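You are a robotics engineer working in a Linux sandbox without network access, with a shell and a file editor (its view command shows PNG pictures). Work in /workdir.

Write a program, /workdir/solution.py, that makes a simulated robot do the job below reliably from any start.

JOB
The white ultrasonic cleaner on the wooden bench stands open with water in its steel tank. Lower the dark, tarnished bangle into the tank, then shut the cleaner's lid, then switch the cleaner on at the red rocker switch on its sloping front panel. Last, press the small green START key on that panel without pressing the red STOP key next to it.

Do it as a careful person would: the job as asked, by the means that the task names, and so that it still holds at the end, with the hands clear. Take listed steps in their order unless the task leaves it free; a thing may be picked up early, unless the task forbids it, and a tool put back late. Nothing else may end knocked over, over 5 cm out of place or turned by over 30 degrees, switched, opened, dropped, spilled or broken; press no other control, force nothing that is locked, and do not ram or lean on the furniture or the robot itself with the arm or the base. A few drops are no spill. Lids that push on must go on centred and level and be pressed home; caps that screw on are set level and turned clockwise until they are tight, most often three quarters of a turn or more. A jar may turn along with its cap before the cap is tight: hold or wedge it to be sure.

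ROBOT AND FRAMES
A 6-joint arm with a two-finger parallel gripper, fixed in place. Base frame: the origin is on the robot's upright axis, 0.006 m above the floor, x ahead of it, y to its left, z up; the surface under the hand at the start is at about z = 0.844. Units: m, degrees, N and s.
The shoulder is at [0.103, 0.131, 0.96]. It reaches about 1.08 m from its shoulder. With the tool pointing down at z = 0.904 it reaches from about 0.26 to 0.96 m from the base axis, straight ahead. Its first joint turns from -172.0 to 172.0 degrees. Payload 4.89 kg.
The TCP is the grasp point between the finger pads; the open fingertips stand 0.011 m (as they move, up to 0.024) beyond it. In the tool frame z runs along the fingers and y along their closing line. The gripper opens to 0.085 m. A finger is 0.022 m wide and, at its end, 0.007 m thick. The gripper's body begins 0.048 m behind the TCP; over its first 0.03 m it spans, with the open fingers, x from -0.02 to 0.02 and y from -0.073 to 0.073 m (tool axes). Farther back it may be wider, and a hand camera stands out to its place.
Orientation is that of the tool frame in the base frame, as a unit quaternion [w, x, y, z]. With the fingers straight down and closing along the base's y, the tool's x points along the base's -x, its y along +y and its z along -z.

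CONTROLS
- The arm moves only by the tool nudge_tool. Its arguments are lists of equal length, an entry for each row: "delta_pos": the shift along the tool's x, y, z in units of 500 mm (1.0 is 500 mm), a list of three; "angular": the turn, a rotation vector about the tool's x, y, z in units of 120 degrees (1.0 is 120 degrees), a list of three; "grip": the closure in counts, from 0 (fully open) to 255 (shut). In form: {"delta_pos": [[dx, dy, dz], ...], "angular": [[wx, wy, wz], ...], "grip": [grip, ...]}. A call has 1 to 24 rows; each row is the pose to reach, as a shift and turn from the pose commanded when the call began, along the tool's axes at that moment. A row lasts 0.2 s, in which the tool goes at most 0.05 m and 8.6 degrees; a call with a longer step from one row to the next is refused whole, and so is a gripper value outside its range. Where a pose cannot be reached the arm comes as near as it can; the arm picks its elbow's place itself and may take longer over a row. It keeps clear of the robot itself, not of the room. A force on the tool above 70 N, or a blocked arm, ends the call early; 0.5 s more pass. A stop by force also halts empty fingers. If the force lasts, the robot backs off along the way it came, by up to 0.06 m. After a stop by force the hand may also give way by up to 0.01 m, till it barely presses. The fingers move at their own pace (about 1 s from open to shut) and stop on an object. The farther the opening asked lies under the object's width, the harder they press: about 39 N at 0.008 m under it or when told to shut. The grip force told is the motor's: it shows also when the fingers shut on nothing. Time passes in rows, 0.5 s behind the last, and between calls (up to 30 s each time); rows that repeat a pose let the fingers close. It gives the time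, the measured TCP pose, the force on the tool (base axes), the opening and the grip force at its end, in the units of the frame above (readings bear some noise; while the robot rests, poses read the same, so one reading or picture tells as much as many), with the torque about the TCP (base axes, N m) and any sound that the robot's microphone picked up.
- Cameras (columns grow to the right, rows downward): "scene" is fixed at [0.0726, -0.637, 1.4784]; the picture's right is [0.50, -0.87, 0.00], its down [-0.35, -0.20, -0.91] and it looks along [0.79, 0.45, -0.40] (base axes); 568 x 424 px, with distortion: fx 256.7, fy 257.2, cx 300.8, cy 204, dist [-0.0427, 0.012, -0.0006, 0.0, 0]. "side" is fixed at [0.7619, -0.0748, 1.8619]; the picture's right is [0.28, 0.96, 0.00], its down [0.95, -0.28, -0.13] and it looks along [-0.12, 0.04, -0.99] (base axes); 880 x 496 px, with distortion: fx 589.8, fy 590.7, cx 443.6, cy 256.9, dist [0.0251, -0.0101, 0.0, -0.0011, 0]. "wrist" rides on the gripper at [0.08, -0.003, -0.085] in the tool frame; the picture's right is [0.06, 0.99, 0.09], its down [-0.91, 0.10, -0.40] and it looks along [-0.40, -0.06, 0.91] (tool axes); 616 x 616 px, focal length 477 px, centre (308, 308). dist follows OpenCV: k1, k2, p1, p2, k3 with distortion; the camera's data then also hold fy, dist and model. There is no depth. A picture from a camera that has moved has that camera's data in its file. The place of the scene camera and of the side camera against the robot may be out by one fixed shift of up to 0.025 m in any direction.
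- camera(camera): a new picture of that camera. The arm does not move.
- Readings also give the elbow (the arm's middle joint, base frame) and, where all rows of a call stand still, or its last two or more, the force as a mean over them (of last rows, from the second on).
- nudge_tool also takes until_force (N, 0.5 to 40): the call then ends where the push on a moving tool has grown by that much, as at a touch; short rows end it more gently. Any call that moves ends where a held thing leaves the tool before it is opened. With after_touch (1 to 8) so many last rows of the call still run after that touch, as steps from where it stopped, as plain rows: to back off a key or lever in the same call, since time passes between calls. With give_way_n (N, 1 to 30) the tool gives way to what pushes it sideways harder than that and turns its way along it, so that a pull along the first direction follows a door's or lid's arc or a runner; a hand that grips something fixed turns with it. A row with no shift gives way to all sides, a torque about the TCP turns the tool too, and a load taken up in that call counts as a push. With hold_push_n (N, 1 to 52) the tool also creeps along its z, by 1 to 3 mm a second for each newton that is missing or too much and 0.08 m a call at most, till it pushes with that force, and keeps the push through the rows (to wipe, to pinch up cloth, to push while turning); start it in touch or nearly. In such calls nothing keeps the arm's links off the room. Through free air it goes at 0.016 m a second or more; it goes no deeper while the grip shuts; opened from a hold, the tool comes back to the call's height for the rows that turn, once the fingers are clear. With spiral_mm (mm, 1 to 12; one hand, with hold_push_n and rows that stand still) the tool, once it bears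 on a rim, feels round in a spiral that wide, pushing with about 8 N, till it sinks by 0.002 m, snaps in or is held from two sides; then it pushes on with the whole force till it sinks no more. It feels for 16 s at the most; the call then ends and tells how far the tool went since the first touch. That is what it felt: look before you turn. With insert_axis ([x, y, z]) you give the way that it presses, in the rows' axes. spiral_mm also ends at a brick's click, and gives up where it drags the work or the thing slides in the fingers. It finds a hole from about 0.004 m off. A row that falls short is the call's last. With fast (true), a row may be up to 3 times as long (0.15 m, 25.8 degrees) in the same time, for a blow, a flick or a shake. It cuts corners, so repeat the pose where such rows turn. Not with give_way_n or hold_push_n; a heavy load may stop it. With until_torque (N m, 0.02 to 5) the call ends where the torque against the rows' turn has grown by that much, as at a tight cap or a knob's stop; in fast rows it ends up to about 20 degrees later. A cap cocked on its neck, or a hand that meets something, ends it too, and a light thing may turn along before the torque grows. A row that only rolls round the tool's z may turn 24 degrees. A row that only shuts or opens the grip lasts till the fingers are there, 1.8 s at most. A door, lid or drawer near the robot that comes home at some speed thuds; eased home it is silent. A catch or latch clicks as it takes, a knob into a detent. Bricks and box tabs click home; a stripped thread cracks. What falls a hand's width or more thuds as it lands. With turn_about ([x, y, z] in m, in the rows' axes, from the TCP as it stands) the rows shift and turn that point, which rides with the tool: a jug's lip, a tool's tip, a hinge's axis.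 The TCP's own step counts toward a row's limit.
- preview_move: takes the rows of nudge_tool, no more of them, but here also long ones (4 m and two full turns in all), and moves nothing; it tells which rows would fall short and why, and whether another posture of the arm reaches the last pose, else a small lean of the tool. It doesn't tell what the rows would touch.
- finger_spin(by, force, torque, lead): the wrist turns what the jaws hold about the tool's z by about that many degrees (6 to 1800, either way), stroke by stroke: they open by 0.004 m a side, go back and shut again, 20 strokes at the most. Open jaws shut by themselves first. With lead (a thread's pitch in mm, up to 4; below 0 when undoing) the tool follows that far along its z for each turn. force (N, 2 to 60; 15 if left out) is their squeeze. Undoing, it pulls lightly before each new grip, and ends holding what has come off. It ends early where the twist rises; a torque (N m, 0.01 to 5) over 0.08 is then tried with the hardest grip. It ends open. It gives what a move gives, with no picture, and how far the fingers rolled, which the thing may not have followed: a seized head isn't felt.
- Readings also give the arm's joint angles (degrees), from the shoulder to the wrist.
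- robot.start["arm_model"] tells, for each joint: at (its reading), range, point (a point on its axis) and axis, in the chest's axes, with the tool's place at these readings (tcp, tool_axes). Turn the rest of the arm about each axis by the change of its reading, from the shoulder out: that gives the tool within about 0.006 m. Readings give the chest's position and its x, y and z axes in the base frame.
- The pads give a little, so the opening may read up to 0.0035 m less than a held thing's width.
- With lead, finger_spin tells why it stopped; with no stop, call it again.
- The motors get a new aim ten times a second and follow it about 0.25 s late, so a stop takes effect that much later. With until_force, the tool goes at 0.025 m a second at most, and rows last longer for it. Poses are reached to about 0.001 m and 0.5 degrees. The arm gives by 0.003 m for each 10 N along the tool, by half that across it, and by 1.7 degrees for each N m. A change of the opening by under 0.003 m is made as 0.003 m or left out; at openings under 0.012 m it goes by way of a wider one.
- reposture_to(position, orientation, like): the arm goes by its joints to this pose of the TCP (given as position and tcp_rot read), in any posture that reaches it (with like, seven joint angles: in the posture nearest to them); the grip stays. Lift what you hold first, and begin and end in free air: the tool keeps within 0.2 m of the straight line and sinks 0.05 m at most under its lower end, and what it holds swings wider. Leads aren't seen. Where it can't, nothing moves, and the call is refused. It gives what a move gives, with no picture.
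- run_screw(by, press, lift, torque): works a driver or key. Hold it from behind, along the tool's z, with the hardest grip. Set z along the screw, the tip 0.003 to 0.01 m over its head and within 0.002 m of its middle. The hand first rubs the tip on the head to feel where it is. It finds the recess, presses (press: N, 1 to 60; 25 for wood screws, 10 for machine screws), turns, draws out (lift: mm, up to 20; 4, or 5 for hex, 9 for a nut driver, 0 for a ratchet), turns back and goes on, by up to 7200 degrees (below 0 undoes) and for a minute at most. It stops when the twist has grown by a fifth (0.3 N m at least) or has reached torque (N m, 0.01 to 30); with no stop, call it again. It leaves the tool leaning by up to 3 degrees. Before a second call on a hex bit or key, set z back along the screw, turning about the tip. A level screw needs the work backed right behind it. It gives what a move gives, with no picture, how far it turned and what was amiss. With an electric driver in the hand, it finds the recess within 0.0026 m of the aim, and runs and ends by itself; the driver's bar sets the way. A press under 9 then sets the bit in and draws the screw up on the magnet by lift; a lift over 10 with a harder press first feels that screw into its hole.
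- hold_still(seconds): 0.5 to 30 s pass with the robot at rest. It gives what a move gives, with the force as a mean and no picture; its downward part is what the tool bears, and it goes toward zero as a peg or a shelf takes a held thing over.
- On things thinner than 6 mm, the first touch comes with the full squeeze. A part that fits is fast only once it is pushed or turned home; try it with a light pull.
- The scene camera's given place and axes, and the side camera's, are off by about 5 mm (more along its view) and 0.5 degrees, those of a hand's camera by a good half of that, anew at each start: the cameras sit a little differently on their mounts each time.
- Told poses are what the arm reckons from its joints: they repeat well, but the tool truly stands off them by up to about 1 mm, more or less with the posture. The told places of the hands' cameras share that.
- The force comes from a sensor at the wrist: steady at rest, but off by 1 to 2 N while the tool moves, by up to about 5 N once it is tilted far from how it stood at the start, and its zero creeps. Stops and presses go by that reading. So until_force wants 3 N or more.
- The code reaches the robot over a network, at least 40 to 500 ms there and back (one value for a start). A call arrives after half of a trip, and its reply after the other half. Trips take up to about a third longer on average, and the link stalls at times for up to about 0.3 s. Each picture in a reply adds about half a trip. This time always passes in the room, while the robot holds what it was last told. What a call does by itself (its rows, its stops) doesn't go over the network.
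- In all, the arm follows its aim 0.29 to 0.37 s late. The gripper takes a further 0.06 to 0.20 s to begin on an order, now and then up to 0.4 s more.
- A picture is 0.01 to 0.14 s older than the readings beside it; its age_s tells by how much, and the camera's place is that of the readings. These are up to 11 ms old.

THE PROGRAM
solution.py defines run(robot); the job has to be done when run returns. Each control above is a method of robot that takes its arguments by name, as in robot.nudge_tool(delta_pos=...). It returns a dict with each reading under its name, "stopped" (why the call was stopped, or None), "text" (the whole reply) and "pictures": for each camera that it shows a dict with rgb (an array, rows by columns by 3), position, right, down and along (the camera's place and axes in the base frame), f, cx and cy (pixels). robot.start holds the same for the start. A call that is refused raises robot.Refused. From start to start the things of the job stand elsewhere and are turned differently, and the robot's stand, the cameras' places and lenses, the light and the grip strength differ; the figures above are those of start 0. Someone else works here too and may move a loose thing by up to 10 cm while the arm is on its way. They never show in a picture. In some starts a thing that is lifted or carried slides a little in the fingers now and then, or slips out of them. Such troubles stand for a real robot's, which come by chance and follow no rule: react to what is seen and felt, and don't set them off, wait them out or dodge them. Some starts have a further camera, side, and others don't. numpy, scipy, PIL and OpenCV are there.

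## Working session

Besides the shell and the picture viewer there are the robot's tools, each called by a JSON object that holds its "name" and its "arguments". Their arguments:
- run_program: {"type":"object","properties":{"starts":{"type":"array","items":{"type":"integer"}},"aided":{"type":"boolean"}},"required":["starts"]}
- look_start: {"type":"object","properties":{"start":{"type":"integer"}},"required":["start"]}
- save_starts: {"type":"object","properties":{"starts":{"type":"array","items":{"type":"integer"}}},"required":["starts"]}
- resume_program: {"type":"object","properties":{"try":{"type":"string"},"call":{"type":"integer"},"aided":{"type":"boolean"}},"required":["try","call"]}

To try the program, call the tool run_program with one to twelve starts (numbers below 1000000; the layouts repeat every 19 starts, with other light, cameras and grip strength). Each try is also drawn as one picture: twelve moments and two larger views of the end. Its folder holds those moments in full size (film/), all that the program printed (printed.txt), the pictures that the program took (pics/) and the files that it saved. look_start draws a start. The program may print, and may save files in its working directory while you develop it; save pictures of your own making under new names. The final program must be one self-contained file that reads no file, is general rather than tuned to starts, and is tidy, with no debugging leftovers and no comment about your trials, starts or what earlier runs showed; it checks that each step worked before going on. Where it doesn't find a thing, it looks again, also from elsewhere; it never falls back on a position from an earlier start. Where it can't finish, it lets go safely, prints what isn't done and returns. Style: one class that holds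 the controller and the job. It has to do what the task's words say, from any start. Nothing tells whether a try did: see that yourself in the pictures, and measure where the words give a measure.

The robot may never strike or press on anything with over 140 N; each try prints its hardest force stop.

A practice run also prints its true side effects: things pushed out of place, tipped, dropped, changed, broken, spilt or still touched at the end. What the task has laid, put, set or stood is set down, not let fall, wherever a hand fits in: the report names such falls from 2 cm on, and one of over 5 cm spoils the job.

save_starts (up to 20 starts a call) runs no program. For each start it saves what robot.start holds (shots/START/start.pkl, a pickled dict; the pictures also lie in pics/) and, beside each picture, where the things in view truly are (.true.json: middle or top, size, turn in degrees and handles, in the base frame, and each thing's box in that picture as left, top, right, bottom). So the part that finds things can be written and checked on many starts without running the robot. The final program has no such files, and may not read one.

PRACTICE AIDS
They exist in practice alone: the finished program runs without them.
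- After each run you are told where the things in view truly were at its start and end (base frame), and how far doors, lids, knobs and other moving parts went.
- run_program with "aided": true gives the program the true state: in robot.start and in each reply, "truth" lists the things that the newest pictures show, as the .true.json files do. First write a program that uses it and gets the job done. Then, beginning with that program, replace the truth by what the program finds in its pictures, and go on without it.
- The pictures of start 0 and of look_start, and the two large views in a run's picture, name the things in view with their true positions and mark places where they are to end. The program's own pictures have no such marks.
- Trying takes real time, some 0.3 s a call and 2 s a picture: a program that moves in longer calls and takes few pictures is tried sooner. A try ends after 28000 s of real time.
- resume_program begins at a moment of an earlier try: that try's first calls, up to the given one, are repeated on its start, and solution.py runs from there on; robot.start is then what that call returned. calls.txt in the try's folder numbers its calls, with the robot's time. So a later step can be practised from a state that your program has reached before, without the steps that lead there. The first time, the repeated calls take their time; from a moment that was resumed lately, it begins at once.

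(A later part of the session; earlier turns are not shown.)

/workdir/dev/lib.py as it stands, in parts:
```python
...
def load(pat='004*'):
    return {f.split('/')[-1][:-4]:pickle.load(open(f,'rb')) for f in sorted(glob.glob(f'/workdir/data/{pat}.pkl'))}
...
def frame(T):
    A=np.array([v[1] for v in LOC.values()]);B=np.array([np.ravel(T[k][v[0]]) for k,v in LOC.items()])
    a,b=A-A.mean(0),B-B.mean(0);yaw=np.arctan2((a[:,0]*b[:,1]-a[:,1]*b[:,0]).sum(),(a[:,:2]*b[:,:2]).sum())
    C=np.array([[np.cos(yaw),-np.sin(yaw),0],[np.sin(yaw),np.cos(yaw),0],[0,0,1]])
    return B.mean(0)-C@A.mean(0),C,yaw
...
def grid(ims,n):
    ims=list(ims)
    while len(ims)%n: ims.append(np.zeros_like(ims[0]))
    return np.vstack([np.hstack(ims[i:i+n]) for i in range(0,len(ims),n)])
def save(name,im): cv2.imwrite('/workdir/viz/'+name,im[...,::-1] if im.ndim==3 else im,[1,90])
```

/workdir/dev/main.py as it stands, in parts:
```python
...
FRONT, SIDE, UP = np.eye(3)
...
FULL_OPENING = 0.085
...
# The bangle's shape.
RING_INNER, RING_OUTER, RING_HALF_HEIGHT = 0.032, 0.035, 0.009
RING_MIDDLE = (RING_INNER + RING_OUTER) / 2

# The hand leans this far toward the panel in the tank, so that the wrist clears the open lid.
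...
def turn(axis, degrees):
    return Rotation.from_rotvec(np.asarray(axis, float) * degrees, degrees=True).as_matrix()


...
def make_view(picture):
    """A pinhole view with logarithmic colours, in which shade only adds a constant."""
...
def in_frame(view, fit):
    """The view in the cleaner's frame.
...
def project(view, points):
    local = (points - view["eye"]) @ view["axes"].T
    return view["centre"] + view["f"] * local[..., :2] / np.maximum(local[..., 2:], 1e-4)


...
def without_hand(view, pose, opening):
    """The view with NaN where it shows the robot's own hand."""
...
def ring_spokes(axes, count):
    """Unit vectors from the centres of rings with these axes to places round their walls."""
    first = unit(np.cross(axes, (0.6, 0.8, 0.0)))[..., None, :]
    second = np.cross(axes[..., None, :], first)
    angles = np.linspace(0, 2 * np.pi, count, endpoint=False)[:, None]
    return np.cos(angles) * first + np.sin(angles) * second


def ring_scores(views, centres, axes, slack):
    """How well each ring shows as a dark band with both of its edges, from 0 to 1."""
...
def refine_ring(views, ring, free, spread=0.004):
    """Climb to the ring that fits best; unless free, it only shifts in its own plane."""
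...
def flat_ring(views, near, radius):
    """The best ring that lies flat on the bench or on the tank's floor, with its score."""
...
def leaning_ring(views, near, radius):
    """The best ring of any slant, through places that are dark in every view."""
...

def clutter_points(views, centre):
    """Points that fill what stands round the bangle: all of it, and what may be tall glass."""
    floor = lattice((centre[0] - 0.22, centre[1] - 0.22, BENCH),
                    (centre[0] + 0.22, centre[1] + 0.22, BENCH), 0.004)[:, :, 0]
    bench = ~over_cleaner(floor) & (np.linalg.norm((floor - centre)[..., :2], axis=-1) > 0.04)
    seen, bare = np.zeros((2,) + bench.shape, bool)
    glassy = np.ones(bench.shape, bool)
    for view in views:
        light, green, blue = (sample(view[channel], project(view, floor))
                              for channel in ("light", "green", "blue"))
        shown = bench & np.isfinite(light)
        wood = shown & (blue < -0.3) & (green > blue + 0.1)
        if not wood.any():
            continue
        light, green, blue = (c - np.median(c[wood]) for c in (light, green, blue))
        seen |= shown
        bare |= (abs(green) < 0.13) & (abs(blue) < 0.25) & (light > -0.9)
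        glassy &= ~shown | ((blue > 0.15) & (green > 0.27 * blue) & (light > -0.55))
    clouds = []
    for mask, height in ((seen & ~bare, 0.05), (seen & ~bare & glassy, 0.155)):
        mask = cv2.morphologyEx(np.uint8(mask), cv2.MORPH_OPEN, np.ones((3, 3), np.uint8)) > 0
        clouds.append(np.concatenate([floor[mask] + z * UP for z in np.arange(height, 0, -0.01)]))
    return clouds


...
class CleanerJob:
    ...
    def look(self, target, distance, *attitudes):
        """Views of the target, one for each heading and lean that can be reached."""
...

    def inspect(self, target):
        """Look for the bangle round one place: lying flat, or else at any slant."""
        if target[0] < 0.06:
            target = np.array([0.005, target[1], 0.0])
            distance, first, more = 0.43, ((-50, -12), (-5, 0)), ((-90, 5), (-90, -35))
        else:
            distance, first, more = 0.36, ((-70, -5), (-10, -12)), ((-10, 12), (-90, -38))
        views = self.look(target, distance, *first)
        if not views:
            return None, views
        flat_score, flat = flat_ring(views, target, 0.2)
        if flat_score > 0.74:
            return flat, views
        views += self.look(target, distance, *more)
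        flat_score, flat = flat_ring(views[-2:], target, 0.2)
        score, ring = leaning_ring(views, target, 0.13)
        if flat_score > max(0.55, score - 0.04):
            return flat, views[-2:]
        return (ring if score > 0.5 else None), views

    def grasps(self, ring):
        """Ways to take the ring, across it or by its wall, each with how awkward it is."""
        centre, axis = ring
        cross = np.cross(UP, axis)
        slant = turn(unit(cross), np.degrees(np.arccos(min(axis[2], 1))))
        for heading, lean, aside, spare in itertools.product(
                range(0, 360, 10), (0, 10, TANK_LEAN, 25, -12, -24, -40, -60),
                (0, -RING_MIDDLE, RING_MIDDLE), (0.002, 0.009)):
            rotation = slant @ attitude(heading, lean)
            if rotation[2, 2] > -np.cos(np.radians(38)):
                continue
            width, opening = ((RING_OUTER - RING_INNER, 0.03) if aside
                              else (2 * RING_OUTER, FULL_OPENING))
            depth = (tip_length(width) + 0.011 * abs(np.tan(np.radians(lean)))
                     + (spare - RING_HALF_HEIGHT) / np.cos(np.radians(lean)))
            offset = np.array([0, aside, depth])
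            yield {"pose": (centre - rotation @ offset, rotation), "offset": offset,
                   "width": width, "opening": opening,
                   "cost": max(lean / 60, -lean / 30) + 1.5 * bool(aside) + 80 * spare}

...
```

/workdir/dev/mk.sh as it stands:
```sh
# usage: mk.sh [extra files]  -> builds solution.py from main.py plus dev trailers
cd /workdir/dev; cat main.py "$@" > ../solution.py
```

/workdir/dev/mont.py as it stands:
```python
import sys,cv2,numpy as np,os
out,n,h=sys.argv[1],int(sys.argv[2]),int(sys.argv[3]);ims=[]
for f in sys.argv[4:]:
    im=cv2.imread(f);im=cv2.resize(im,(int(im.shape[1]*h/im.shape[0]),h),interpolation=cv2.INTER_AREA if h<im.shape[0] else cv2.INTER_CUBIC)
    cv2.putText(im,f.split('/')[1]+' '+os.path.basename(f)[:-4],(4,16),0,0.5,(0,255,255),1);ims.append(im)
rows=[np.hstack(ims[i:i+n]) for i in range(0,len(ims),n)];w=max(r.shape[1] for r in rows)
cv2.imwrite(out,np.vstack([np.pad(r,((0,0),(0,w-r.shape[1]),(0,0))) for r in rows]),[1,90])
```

{"name": "run_program", "arguments": {"starts": [0], "aided": true}}

```text
start 0: the program ran to its end; ended at 146 s after 81 calls; force stops 0; side effects: none; picture: runs/006_start0/film.png
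truly, at the start (base frame, m): bangle middle [0.88, -0.203, 0.853], turned -46.0 degrees; cleaner tank top [0.718, 0.029, 0.878], turned 48.0 degrees; ultrasonic cleaner lid middle [0.644, 0.095, 1.038], turned to 100.0 degrees (shut 0.0, open 100.0); ultrasonic cleaner power switch middle [0.749, -0.121, 0.888], turned to -7.0 degrees (shut -7.0, open 7.0); ultrasonic cleaner start key middle [0.789, -0.098, 0.879], slid to -0.0 (shut 0.0, open 0.003); ultrasonic cleaner stop key middle [0.818, -0.065, 0.879], slid to -0.0 (shut 0.0, open 0.003); foil press lever middle [0.467, -0.377, 1.126], turned to -0.0 degrees (shut 0.0, open 70.0); foil press power switch middle [0.57, -0.2, 0.908], turned to -7.0 degrees (shut -7.0, open 7.0)
truly, at the end (base frame, m): bangle middle [0.715, 0.032, 0.887], turned -47.0 degrees; cleaner tank top [0.718, 0.029, 0.878], turned 48.0 degrees; ultrasonic cleaner lid middle [0.717, 0.031, 0.959], turned to -0.0 degrees (shut 0.0, open 100.0); ultrasonic cleaner power switch middle [0.749, -0.121, 0.888], turned to 7.0 degrees (shut -7.0, open 7.0); ultrasonic cleaner start key middle [0.789, -0.098, 0.879], slid to -0.0 (shut 0.0, open 0.003); ultrasonic cleaner stop key middle [0.818, -0.065, 0.879], slid to -0.0 (shut 0.0, open 0.003); ultrasonic cleaner timer dial middle [0.867, 0.005, 0.897], turned to 0.0 degrees (shut 0.0, open 60.0); pricing gun print key middle [0.777, -0.331, 0.891], slid to -0.0 (shut 0.0, open 0.003); water jug middle [1.064, -0.175, 0.919], turned 26.0 degrees; foil press power switch middle [0.57, -0.2, 0.908], turned to -7.0 degrees (shut -7.0, open 7.0); pricing gun middle [0.757, -0.341, 0.866], turned 115.0 degrees; brooch box middle [1.084, -0.009, 0.864], turned 58.0 degrees; jewellery tray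 middle [0.966, -0.331, 0.852], turned 3.0 degrees; foil press ram middle [0.504, -0.356, 0.971], slid to -0.0 (shut 0.0, open 0.042); brooch box middle [1.18, -0.093, 0.864], turned 48.0 degrees; wallet middle [0.796, -0.475, 0.85], turned 60.0 degrees
truly, parts that move: ultrasonic cleaner lid turns from 0 (shut) to 100 (open) degrees: 100 at the start, -0 to 100 on the way, -0 at the end; ultrasonic cleaner power switch turns from -7 (shut) to 7 (open) degrees: -7 at the start, -7 to 7 on the way, 7 at the end; ultrasonic cleaner start key slides from 0 (shut) to 3 (open) mm: -0 at the start, -0 to 2 on the way, -0 at the end; ultrasonic cleaner stop key slides from 0 (shut) to 3 (open) mm: -0 at the start, -0 to -0 on the way, -0 at the end; foil press lever turns from 0 (shut) to 70 (open) degrees: -0 at the start, -0 to -0 on the way, -0 at the end; foil press power switch turns from -7 (shut) to 7 (open) degrees: -7 at the start, -7 to -7 on the way, -7 at the end; ultrasonic cleaner timer dial turns from 0 (shut) to 60 (open) degrees: 0 at the start, 0 to 0 on the way, 0 at the end; pricing gun print key slides from 0 (shut) to 3 (open) mm: -0 at the start, -0 to -0 on the way, -0 at the end
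Done: the bangle is in the tank, the lid is shut and the cleaner is running.
```

```bash
cd /workdir && cat runs/006_start0/log.txt | cut -c1-210; ls runs/006_start0 runs/006_start0/pics | head -60; python3 dev/mont.py viz/a.jpg 6 260 runs/006_start0/pics/*wrist.png
```

```text
  . t=2.4 n=8  [ 0.6884 -0.0706  1.315 ] w=0.0851 gf=0 q6=-36 el=29 
spot_cleaner(view,0.885) -> [  0.7193   0.0302   0.8716 -41.8869  -0.       0.      -0.0001  -0.0001   0.0003   0.0001]  [0.1s pic0]
  . t=4.9 n=7  [ 0.1358 -0.0242  0.23  ] w=0.0851 gf=0 q6=-5 el=33 
  . t=7.9 n=10  [0.1108 0.026  0.1826] w=0.0851 gf=0 q6=-63 el=38 
  . t=10.9 n=5  [ 0.1338 -0.0703  0.1653] w=0.0851 gf=0 q6=-93 el=69 
  . t=14.7 n=9  [ 0.1637 -0.0338  0.1675] w=0.0851 gf=0 q6=-154 el=33 
measure_cleaner(,view,[  0.7193   0.0302   0.8716 -41.8869  -0.       0.      -0.0001  -0.0001   0.0003   0.0001]) -> True  [0.2s pic4]
  . t=17.5 n=8  [-0.0407 -0.0004  0.3825] w=0.0851 gf=0 q6=-139 el=52 
  . t=20.9 n=12  [-0.0398 -0.0377  0.3789] w=0.0851 gf=0 q6=-60 el=58 
lid_angle((view,view)) -> 101.000  [0.0s pic6]
  . t=23.7 n=8  [ 0.2299 -0.0623  0.2425] w=0.0851 gf=0 q6=-89 el=36 
  . t=26.5 n=9  [ 0.2271 -0.0357  0.2438] w=0.0851 gf=0 q6=-147 el=39 
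flat_ring((view,view),[ 0.25   -0.04   -0.0173],0.200) -> (0.734,([ 0.2756 -0.0665 -0.0255],[0. 0. 1.]))  [0.1s pic8]
  . t=28.5 n=4  [ 0.2662 -0.1149  0.2327] w=0.0851 gf=0 q6=-139 el=39 
  . t=31.4 n=9  [0.1536 0.0572 0.2044] w=0.0851 gf=0 q6=-64 el=35 
flat_ring((view,view),[ 0.25   -0.04   -0.0173],0.200) -> (0.716,([ 0.2751 -0.0662 -0.0255],[0. 0. 1.]))  [0.1s pic10]
leaning_ring((view,view,view,view),[ 0.25   -0.04   -0.0173],0.130) -> (0.782,([ 0.2757 -0.0663 -0.0312],[ 0.01   -0.0561  0.9984]))  [2.1s pic10]
plan_grasp(,([ 0.2757 -0.0663 -0.0312],[ 0.01   -0.0561  0.9984]),(view,view,view,view)) -> grasp(h=0 tilt=3 off=[0.     0.     0.0089] cost=0.16)  [0.2s pic10]
  . t=35.0 n=1  [0.1537 0.057  0.2044] w=0.0851 gf=0 q6=-64 el=35 
  . t=39.0 n=16  [ 0.2758 -0.0705  0.0271] w=0.0851 gf=0 q6=-162 el=46 
   track score 0.94 d=[-4.3  0.5  0.1]
track(,([ 0.2757 -0.0663 -0.0312],[ 0.01   -0.0561  0.9984])) -> ([ 0.2713 -0.0658 -0.0312],[ 0.01   -0.0561  0.9984])  [0.0s pic11]
  . t=41.5 n=7 4 [ 0.2715 -0.0671  0.0023] w=0.0851 gf=0 q6=-162 el=49 
   track score 0.86 d=[-0.3 -0.3 -0. ]
track(,([ 0.2713 -0.0658 -0.0312],[ 0.01   -0.0561  0.9984])) -> ([ 0.271  -0.0661 -0.0312],[ 0.01   -0.0561  0.9984])  [0.0s pic12]
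  . t=44.1 n=7 4 [ 0.2717 -0.0673 -0.0205] w=0.0851 gf=0 q6=-162 el=51 ['stopped in row 7: TOUCH']
  . t=45.5 n=3  [ 0.2755 -0.0694  0.0271] w=0.0851 gf=0 q6=-162 el=46 
take(,([ 0.2757 -0.0663 -0.0312],[ 0.01   -0.0561  0.9984]),grasp(h=0 tilt=3 off=[0.     0.     0.0089] cost=0.16)) -> False  [0.1s pic12]
  . t=49.0 n=14  [ 0.2553 -0.0886  0.2427] w=0.0851 gf=0 q6=-91 el=32 
  . t=51.9 n=9  [ 0.2525 -0.062   0.2429] w=0.0851 gf=0 q6=-150 el=36 
flat_ring((view,view),[ 0.2757 -0.0663 -0.0173],0.200) -> (0.790,([ 0.2757 -0.0669 -0.0255],[0. 0. 1.]))  [0.1s pic14]
plan_grasp(,([ 0.2757 -0.0669 -0.0255],[0. 0. 1.]),(view,view)) -> grasp(h=0 tilt=0 off=[0.     0.     0.0089] cost=0.16)  [0.2s pic14]
  . t=53.4 n=1  [ 0.2526 -0.0621  0.2429] w=0.0851 gf=0 q6=-149 el=36 
  . t=55.6 n=7  [ 0.2766 -0.0667  0.0332] w=0.0851 gf=0 q6=-161 el=44 
   track score 0.82 d=[1.1 1.1 0. ]
track(,([ 0.2757 -0.0669 -0.0255],[0. 0. 1.])) -> ([ 0.2769 -0.0657 -0.0255],[0. 0. 1.])  [0.0s pic15]
  . t=58.1 n=7 4 [ 0.2765 -0.0658  0.0078] w=0.0851 gf=0 q6=-161 el=46 
   track score 0.78 d=[-0.2  0.1  0. ]
track(,([ 0.2769 -0.0657 -0.0255],[0. 0. 1.])) -> ([ 0.2766 -0.0656 -0.0255],[0. 0. 1.])  [0.0s pic16]
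  . t=60.5 n=7 4 [ 0.2766 -0.0655 -0.0163] w=0.0851 gf=0 q6=-161 el=47 
   track score 0.69 d=[ 0.2 -0.8  0. ]
track(,([ 0.2766 -0.0656 -0.0255],[0. 0. 1.])) -> ([ 0.2768 -0.0664 -0.0255],[0. 0. 1.])  [0.0s pic17]
  . t=62.7 n=11 4 [ 0.2766 -0.0656 -0.0231] w=0.0851 gf=0 q6=-161 el=47 ['stopped in row 6: TOUCH']
  . t=63.9 n=2 10 [ 0.2764 -0.0655 -0.0161] w=0.0851 gf=0 q6=-161 el=47 
  . t=65.4 n=1  [ 0.2764 -0.0655 -0.0159] w=0.0694 gf=38 q6=-161 el=47 
take(,([ 0.2757 -0.0669 -0.0255],[0. 0. 1.]),grasp(h=0 tilt=0 off=[0.     0.     0.0089] cost=0.16)) -> True  [0.1s pic17]
  . t=66.8 n=3  [ 0.2768 -0.0656  0.0334] w=0.0694 gf=39 q6=-161 el=43 
  . t=70.4 n=14  [-0.001  -0.0011  0.1345] w=0.0694 gf=39 q6=-152 el=68 
  . t=74.6 n=3 8 [0.0001 0.0009 0.05  ] w=0.0694 gf=39 q6=-152 el=75 
  . t=79.1 n=22 9 [ 0.0006 -0.0004  0.0193] w=0.0694 gf=39 q6=-152 el=78 ['stopped in row 19: TOUCH']
lower_into_tank(,grasp(h=0 tilt=0 off=[0.     0.     0.0089] cost=0.16)) -> True  [0.0s pic17]
  . t=80.5 n=1  [ 0.0006 -0.0004  0.0193] w=0.0851 gf=0 q6=-152 el=78 
  . t=82.0 n=4  [ 0.0155 -0.0001  0.0662] w=0.0851 gf=0 q6=-152 el=72 
  . t=83.4 n=3  [0.0157 0.0001 0.161 ] w=0.0851 gf=0 q6=-152 el=61 
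  . t=84.4 n=1  [0.0159 0.0001 0.1607] w=0.0851 gf=0 q6=-153 el=61 
release(,grasp(h=0 tilt=0 off=[0.     0.     0.0089] cost=0.16)) -> [-0.0021 -0.0004  0.0108]  [0.0s pic17]
  . t=86.8 n=8  [-0.0062  0.0122  0.3295] w=0.0851 gf=0 q6=-92 el=52 
  . t=89.2 n=7  [ 0.0581 -0.0055  0.3261] w=0.0851 gf=0 q6=-145 el=43 
flat_ring((view,view),[ 0.005  -0.0004  0.    ],0.200) -> (0.955,([-0.0033 -0.0011  0.009 ],[0. 0. 1.]))  [0.1s pic19]
  . t=91.7 n=1  [ 0.0581 -0.0055  0.3262] w=0.0000 gf=27 q6=-145 el=43 
  . t=95.1 n=13  [-0.139  -0.0799  0.2692] w=0.0000 gf=28 q6=-57 el=90 
  . t=97.1 n=1 5 [-0.1385 -0.0801  0.2378] w=0.0000 gf=28 q6=-57 el=94 
  . t=108.4 n=22 30 [ 0.051  -0.0807  0.1142] w=0.0000 gf=28 q6=-66 el=86 
  . t=111.6 n=19 7 [ 0.0513 -0.0804  0.107 ] w=0.0000 gf=29 q6=-66 el=87 ['stopped in row 13: TOUCH']
  . t=113.4 n=5  [ 0.0508 -0.0803  0.2998] w=0.0000 gf=28 q6=-66 el=62 
  . t=116.6 n=12  [-0.0409  0.0008  0.3823] w=0.0000 gf=28 q6=-139 el=52 
  . t=120.1 n=12  [-0.0398 -0.0383  0.3785] w=0.0000 gf=28 q6=-60 el=58 
lid_angle((view,view)) -> 0.250  [0.0s pic21]
  . t=123.6 n=12  [ 0.1524 -0.0323  0.1888] w=0.0000 gf=28 q6=-152 el=43 
display_shows_text(view) -> False  [0.0s pic22]
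  . t=124.8 n=1  [ 0.152  -0.0324  0.189 ] w=0.0000 gf=28 q6=-152 el=43 
  . t=126.6 n=5  [ 0.1346 -0.0911  0.0677] w=0.0000 gf=28 q6=-159 el=77 
  . t=128.2 n=1 12 [ 0.1247 -0.0923  0.0487] w=0.0000 gf=28 q6=-160 el=81 
  . t=131.5 n=17 12 [ 0.1217 -0.0924  0.0427] w=0.0000 gf=29 q6=-160 el=82 ['heard: click', 'stopped in row 13: TOUCH']
  . t=132.5 n=1  [ 0.1346 -0.092   0.0671] w=0.0000 gf=28 q6=-160 el=77 
  . t=134.3 n=5  [ 0.1523 -0.0321  0.1883] w=0.0000 gf=28 q6=-152 el=42 
display_shows_text(view) -> True  [0.0s pic23]
  . t=135.6 n=1  [ 0.1525 -0.0321  0.1886] w=0.0000 gf=28 q6=-152 el=42 
  . t=137.4 n=5  [ 0.1606 -0.0479  0.0503] w=0.0000 gf=28 q6=-157 el=68 
  . t=139.0 n=1 12 [ 0.1512 -0.048   0.0324] w=0.0000 gf=28 q6=-157 el=72 
  . t=142.4 n=17 12 [ 0.148  -0.0479  0.0266] w=0.0000 gf=29 q6=-157 el=73 ['heard: click', 'stopped in row 14: TOUCH']
  . t=143.6 n=1  [ 0.1589 -0.048   0.0495] w=0.0000 gf=28 q6=-157 el=68 
  . t=145.4 n=5  [ 0.1525 -0.0327  0.1888] w=0.0000 gf=27 q6=-152 el=42 
lamp_is_lit(view) -> True  [0.0s pic24]
fit [  0.7182   0.0295   0.8774 -41.6958  -0.0005  -0.0026  -0.0048   0.3643   0.0864   0.0641]
runs/006_start0:
calls.txt
data.pkl
film
film.png
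log.txt
pics
printed.txt
solution.py

runs/006_start0/pics:
000_scene.json
000_scene.png
000_side.json
000_side.png
000_wrist.json
000_wrist.png
002_wrist.json
002_wrist.png
004_wrist.json
004_wrist.png
007_wrist.json
007_wrist.png
010_wrist.json
010_wrist.png
012_wrist.json
012_wrist.png
015_wrist.json
015_wrist.png
017_wrist.json
017_wrist.png
020_wrist.json
020_wrist.png
022_wrist.json
022_wrist.png
024_wrist.json
024_wrist.png
027_wrist.json
027_wrist.png
031_wrist.json
031_wrist.png
033_wrist.json
033_wrist.png
038_wrist.json
038_wrist.png
041_wrist.json
041_wrist.png
045_wrist.json
045_wrist.png
047_wrist.json
047_wrist.png
049_wrist.json
049_wrist.png
066_wrist.json
066_wrist.png
068_wrist.json
068_wrist.png
080_wrist.json
080_wrist.png
082_wrist.json
```

View /workdir/viz/a.jpg

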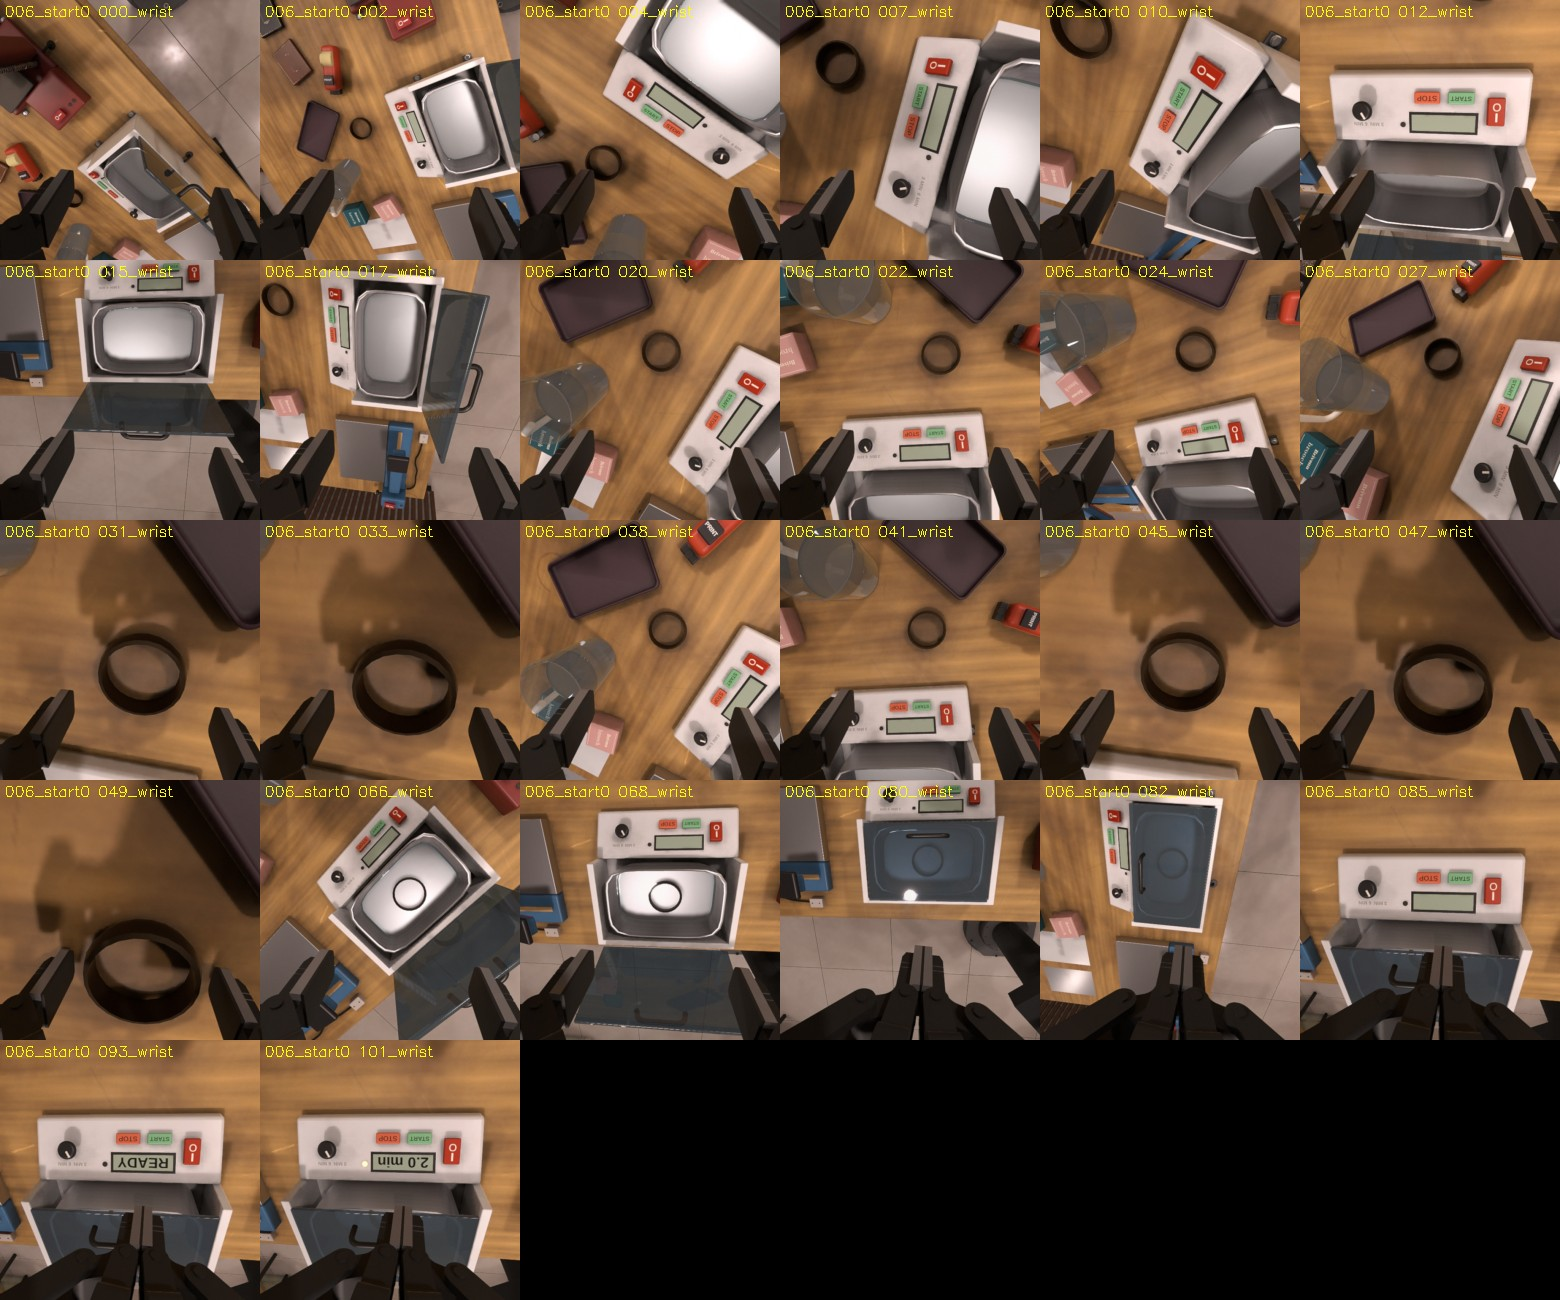

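```bash
cd /workdir/dev && cat >> lib.py <<'E'
def lrun(name):
    L=pickle.load(open(f'/workdir/runs/{name}/data.pkl','rb'))
    for d in L: d['pic']['rgb']=cv2.imdecode(d['pic']['rgb'],1)
    return L
def draw_ring(im,v,ring,M,s=1,col=(0,255,0)):
    sp=M.ring_spokes(ring[1][None],64)[0]
    for r in(M.RING_INNER,M.RING_OUTER):
        for h in(-1,1):
            p=(M.project(v,ring[0]+r*sp+h*M.RING_HALF_HEIGHT*ring[1])+0.5)*s-0.5
            cv2.polylines(im,[np.int32(p*16)],True,col,1,cv2.LINE_AA,4)
E
cat > t5.py <<'E'
from lib import *
from main import *
import main
L=lrun('006_start0');f=L[-1]['fit'];ims=[]
c=(np.array(L[14]['T']['bangle']['centre'])-f[:3])@turn(UP,f[3]);print(c,frame(L[14]['T']),L[14]['T']['bangle'])
for i in(9,10,14,15,16,17):
    v=in_frame(make_view(L[i]['pic']),f);p=project(v,c);s=300/(v['f']*0.045/np.linalg.norm(c-v['eye']))/1.15
    im=cv2.resize(np.uint8(255*(L[i]['pic']['rgb']/255)**0.55),None,fx=s,fy=s,interpolation=cv2.INTER_CUBIC)
    draw_ring(im,v,(c,UP),main,s);ims.append(cv2.getRectSubPix(im,(520,520),tuple(p*s)))
save('a.jpg',grid(ims,3))
E
python3 t5.py
```

```text
[ 0.2755 -0.066  -0.0244] (array([0.7183, 0.0293, 0.878 ]), array([[ 0.747 ,  0.6648,  0.    ],
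       [-0.6648,  0.747 ,  0.    ],
       [ 0.    ,  0.    ,  1.    ]]), np.float64(-0.727212588829547)) {'name': 'bangle', 'centre': [0.88, -0.203, 0.853], 'size': [0.07, 0.07, 0.018], 'yaw': -46.0, 'tilt': 0, 'foot_top_z': [0.844, 0.862]}
```

View /workdir/viz/a.jpg

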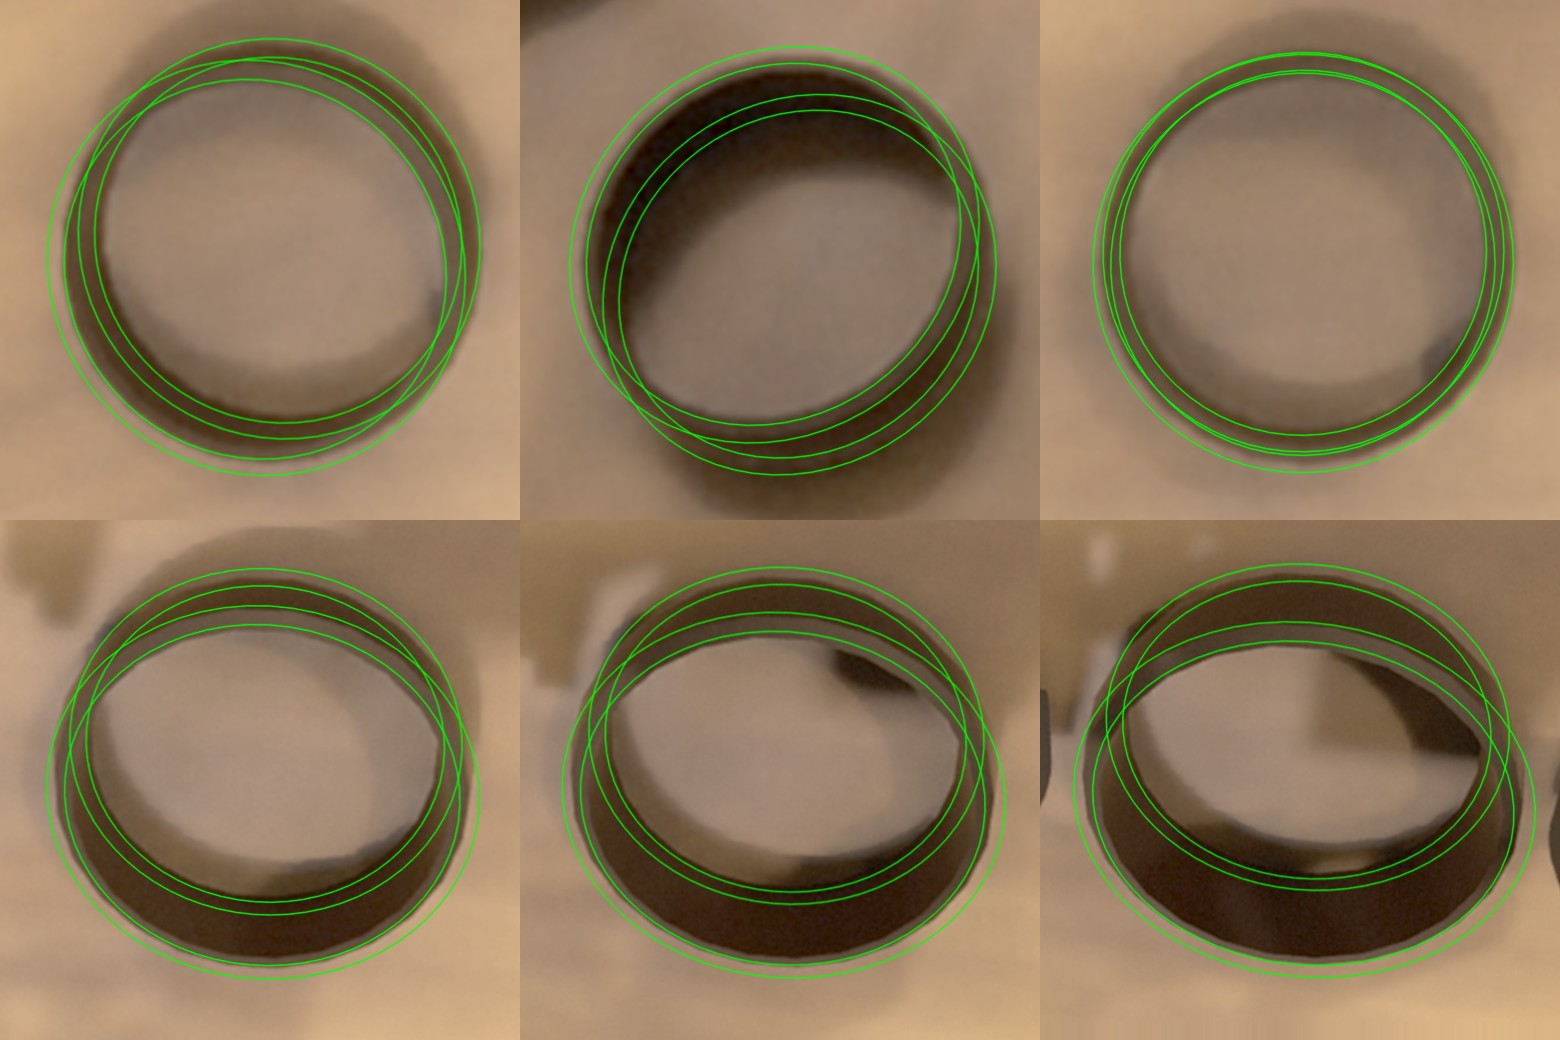

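```bash
cd /workdir/dev && cat > t6.py <<'E'
from lib import *
from main import *
import main
L=lrun('006_start0');f=L[-1]['fit'];ims=[]
c=(np.array(L[14]['T']['bangle']['centre'])-f[:3])@turn(UP,f[3]);c[2]=-0.025
V=[without_hand(in_frame(make_view(L[i]['pic']),f),L[i]['pose'],L[i]['w']) for i in(7,8,9,10,14,15,16,17)]
for ri in(0.0305,0.031,0.0315):
  for ro in(0.0335,0.034,0.0345):
    for hh in(0.009,):
        main.RING_INNER,main.RING_OUTER,main.RING_HALF_HEIGHT,main.RING_MIDDLE=ri,ro,hh,(ri+ro)/2
        s,r1=refine_ring(V,(c,UP),True)
        print(ri,ro,hh,round(s,3),[float(round(ring_scores([v],r1[0][None],r1[1][None],0.0003)[0],2)) for v in V],r1[0]-c,r1[1])
E
python3 t6.py
```

```text
0.0305 0.0335 0.009 0.808 [0.74, 0.78, 0.89, 0.73, 0.79, 0.79, 0.64, 0.41] [ 0.0001 -0.0002 -0.0001] [ 0.0229 -0.0094  0.9997]
0.0305 0.034 0.009 0.812 [0.76, 0.79, 0.89, 0.74, 0.8, 0.74, 0.59, 0.35] [-0.     -0.0001 -0.0006] [ 0.024  -0.0092  0.9997]
0.0305 0.0345 0.009 0.812 [0.76, 0.77, 0.87, 0.72, 0.84, 0.65, 0.59, 0.41] [ 0.0004 -0.0001 -0.0022] [ 0.0874 -0.0141  0.9961]
0.031 0.0335 0.009 0.807 [0.73, 0.78, 0.87, 0.7, 0.83, 0.73, 0.69, 0.58] [ 0.0008 -0.0001 -0.0016] [ 0.0721 -0.0077  0.9974]
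0.031 0.034 0.009 0.816 [0.77, 0.79, 0.88, 0.72, 0.85, 0.75, 0.71, 0.57] [ 0.0006 -0.0001 -0.0019] [ 0.0756 -0.0082  0.9971]
0.031 0.0345 0.009 0.818 [0.78, 0.8, 0.86, 0.73, 0.85, 0.73, 0.68, 0.49] [ 0.0005 -0.     -0.0022] [ 0.0768 -0.0052  0.997 ]
0.0315 0.0335 0.009 0.798 [0.72, 0.75, 0.86, 0.71, 0.8, 0.74, 0.7, 0.57] [ 0.0007 -0.0001 -0.0017] [ 0.0575 -0.004   0.9983]
0.0315 0.034 0.009 0.808 [0.76, 0.78, 0.87, 0.72, 0.82, 0.77, 0.72, 0.59] [ 0.0005  0.     -0.002 ] [0.0586 0.0001 0.9983]
0.0315 0.0345 0.009 0.812 [0.78, 0.79, 0.85, 0.73, 0.84, 0.76, 0.7, 0.53] [ 0.0004 -0.0001 -0.0023] [0.0632 0.0007 0.998 ]
```

```bash
cd /workdir/dev && cat > ed.py <<'E'
s=open('/workdir/dev/main.py').read()
def rep(a,b):
    global s
    assert s.count(a)==1,(s.count(a),a)
    s=s.replace(a,b);open('/workdir/dev/main.py','w').write(s)
def between(a,b,new):
    global s
    assert s.count(a)==1,(s.count(a),a)
    i=s.index(a);j=s.index(b,i+1)
    s=s[:i]+new+s[j:];open('/workdir/dev/main.py','w').write(s)
E
python3 - <<'E'
from ed import *
rep('''RING_INNER, RING_OUTER, RING_HALF_HEIGHT = 0.032, 0.035, 0.009
RING_MIDDLE = (RING_INNER + RING_OUTER) / 2
''','''RING_INNER, RING_OUTER, RING_HALF_HEIGHT = 0.031, 0.034, 0.009
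RING_MIDDLE = (RING_INNER + RING_OUTER) / 2
WIDTH_ACROSS, WIDTH_OF_WALL = 0.07, 0.008  # between flat pads
''')
between("    def inspect(self, target):","    def grasps(self, ring):",'''    def inspect(self, target):
        """Look for the bangle round one place: lying flat, or else at any slant."""
        if target[0] < 0.06:
            target = np.array([0.005, target[1], 0.0])
            distance, first, more = 0.43, ((-50, -12), (-5, 0)), ((-90, 5), (-90, -35))
        else:
            distance, first, more = 0.36, ((-70, -5), (-10, -12)), ((-10, 12), (-90, -38))
        views = self.look(target, distance, *first)
        if not views:
            return None, views
        score, flat = flat_ring(views, target, 0.2)
        if score > 0.65 and same_ring(flat, refine_ring(views, flat, True)[1]):
            return flat, views
        views += self.look(target, distance, *more)
        flat_score, flat = flat_ring(views[-2:], target, 0.2)
        score, ring = leaning_ring(views, target, 0.13)
        if flat_score > 0.55 and (flat_score > score - 0.03 or same_ring(flat, ring)):
            return flat, views[-2:]
        return (ring if score > 0.5 else None), views

''')
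rep('''def clutter_points(''','''def same_ring(one, other):
    return np.linalg.norm(one[0] - other[0]) < 0.006 and one[1] @ other[1] > np.cos(np.radians(8))


def clutter_points(''')
rep('''            width, opening = ((RING_OUTER - RING_INNER, 0.03) if aside
                              else (2 * RING_OUTER, FULL_OPENING))
''','''            width, opening = (WIDTH_OF_WALL, 0.03) if aside else (WIDTH_ACROSS, FULL_OPENING)
''')
E
cd /workdir; sh dev/mk.sh trace.py; python3 -c "import solution"; cat > dev/summ.sh <<'E'
# usage: summ.sh NNN
for d in /workdir/runs/$1_start*; do echo "== $(basename $d) $(grep -c . $d/log.txt)"; grep -E "^(flat_ring|leaning|plan_grasp|take|lower|lid_angle|measure|display|lamp)|track score|left the|blocked|thud" $d/log.txt | sed -E 's/^([a-z_]+)\(.*\) -> /\1 /; s/ +\[[0-9.]+s pic[0-9]+\]//; s/,\[0\. 0\. 1\.\]//; s/ +/ /g; s/track score/tr/; s/lower_into_tank/low/; s/display_shows_text/disp/; s/measure_cleaner/meas/; s/plan_grasp grasp//; s/ off=\[0. 0. 0.0089\]//' | tr '\n' ';' ; echo; done
E
```

```text
(no output)
```

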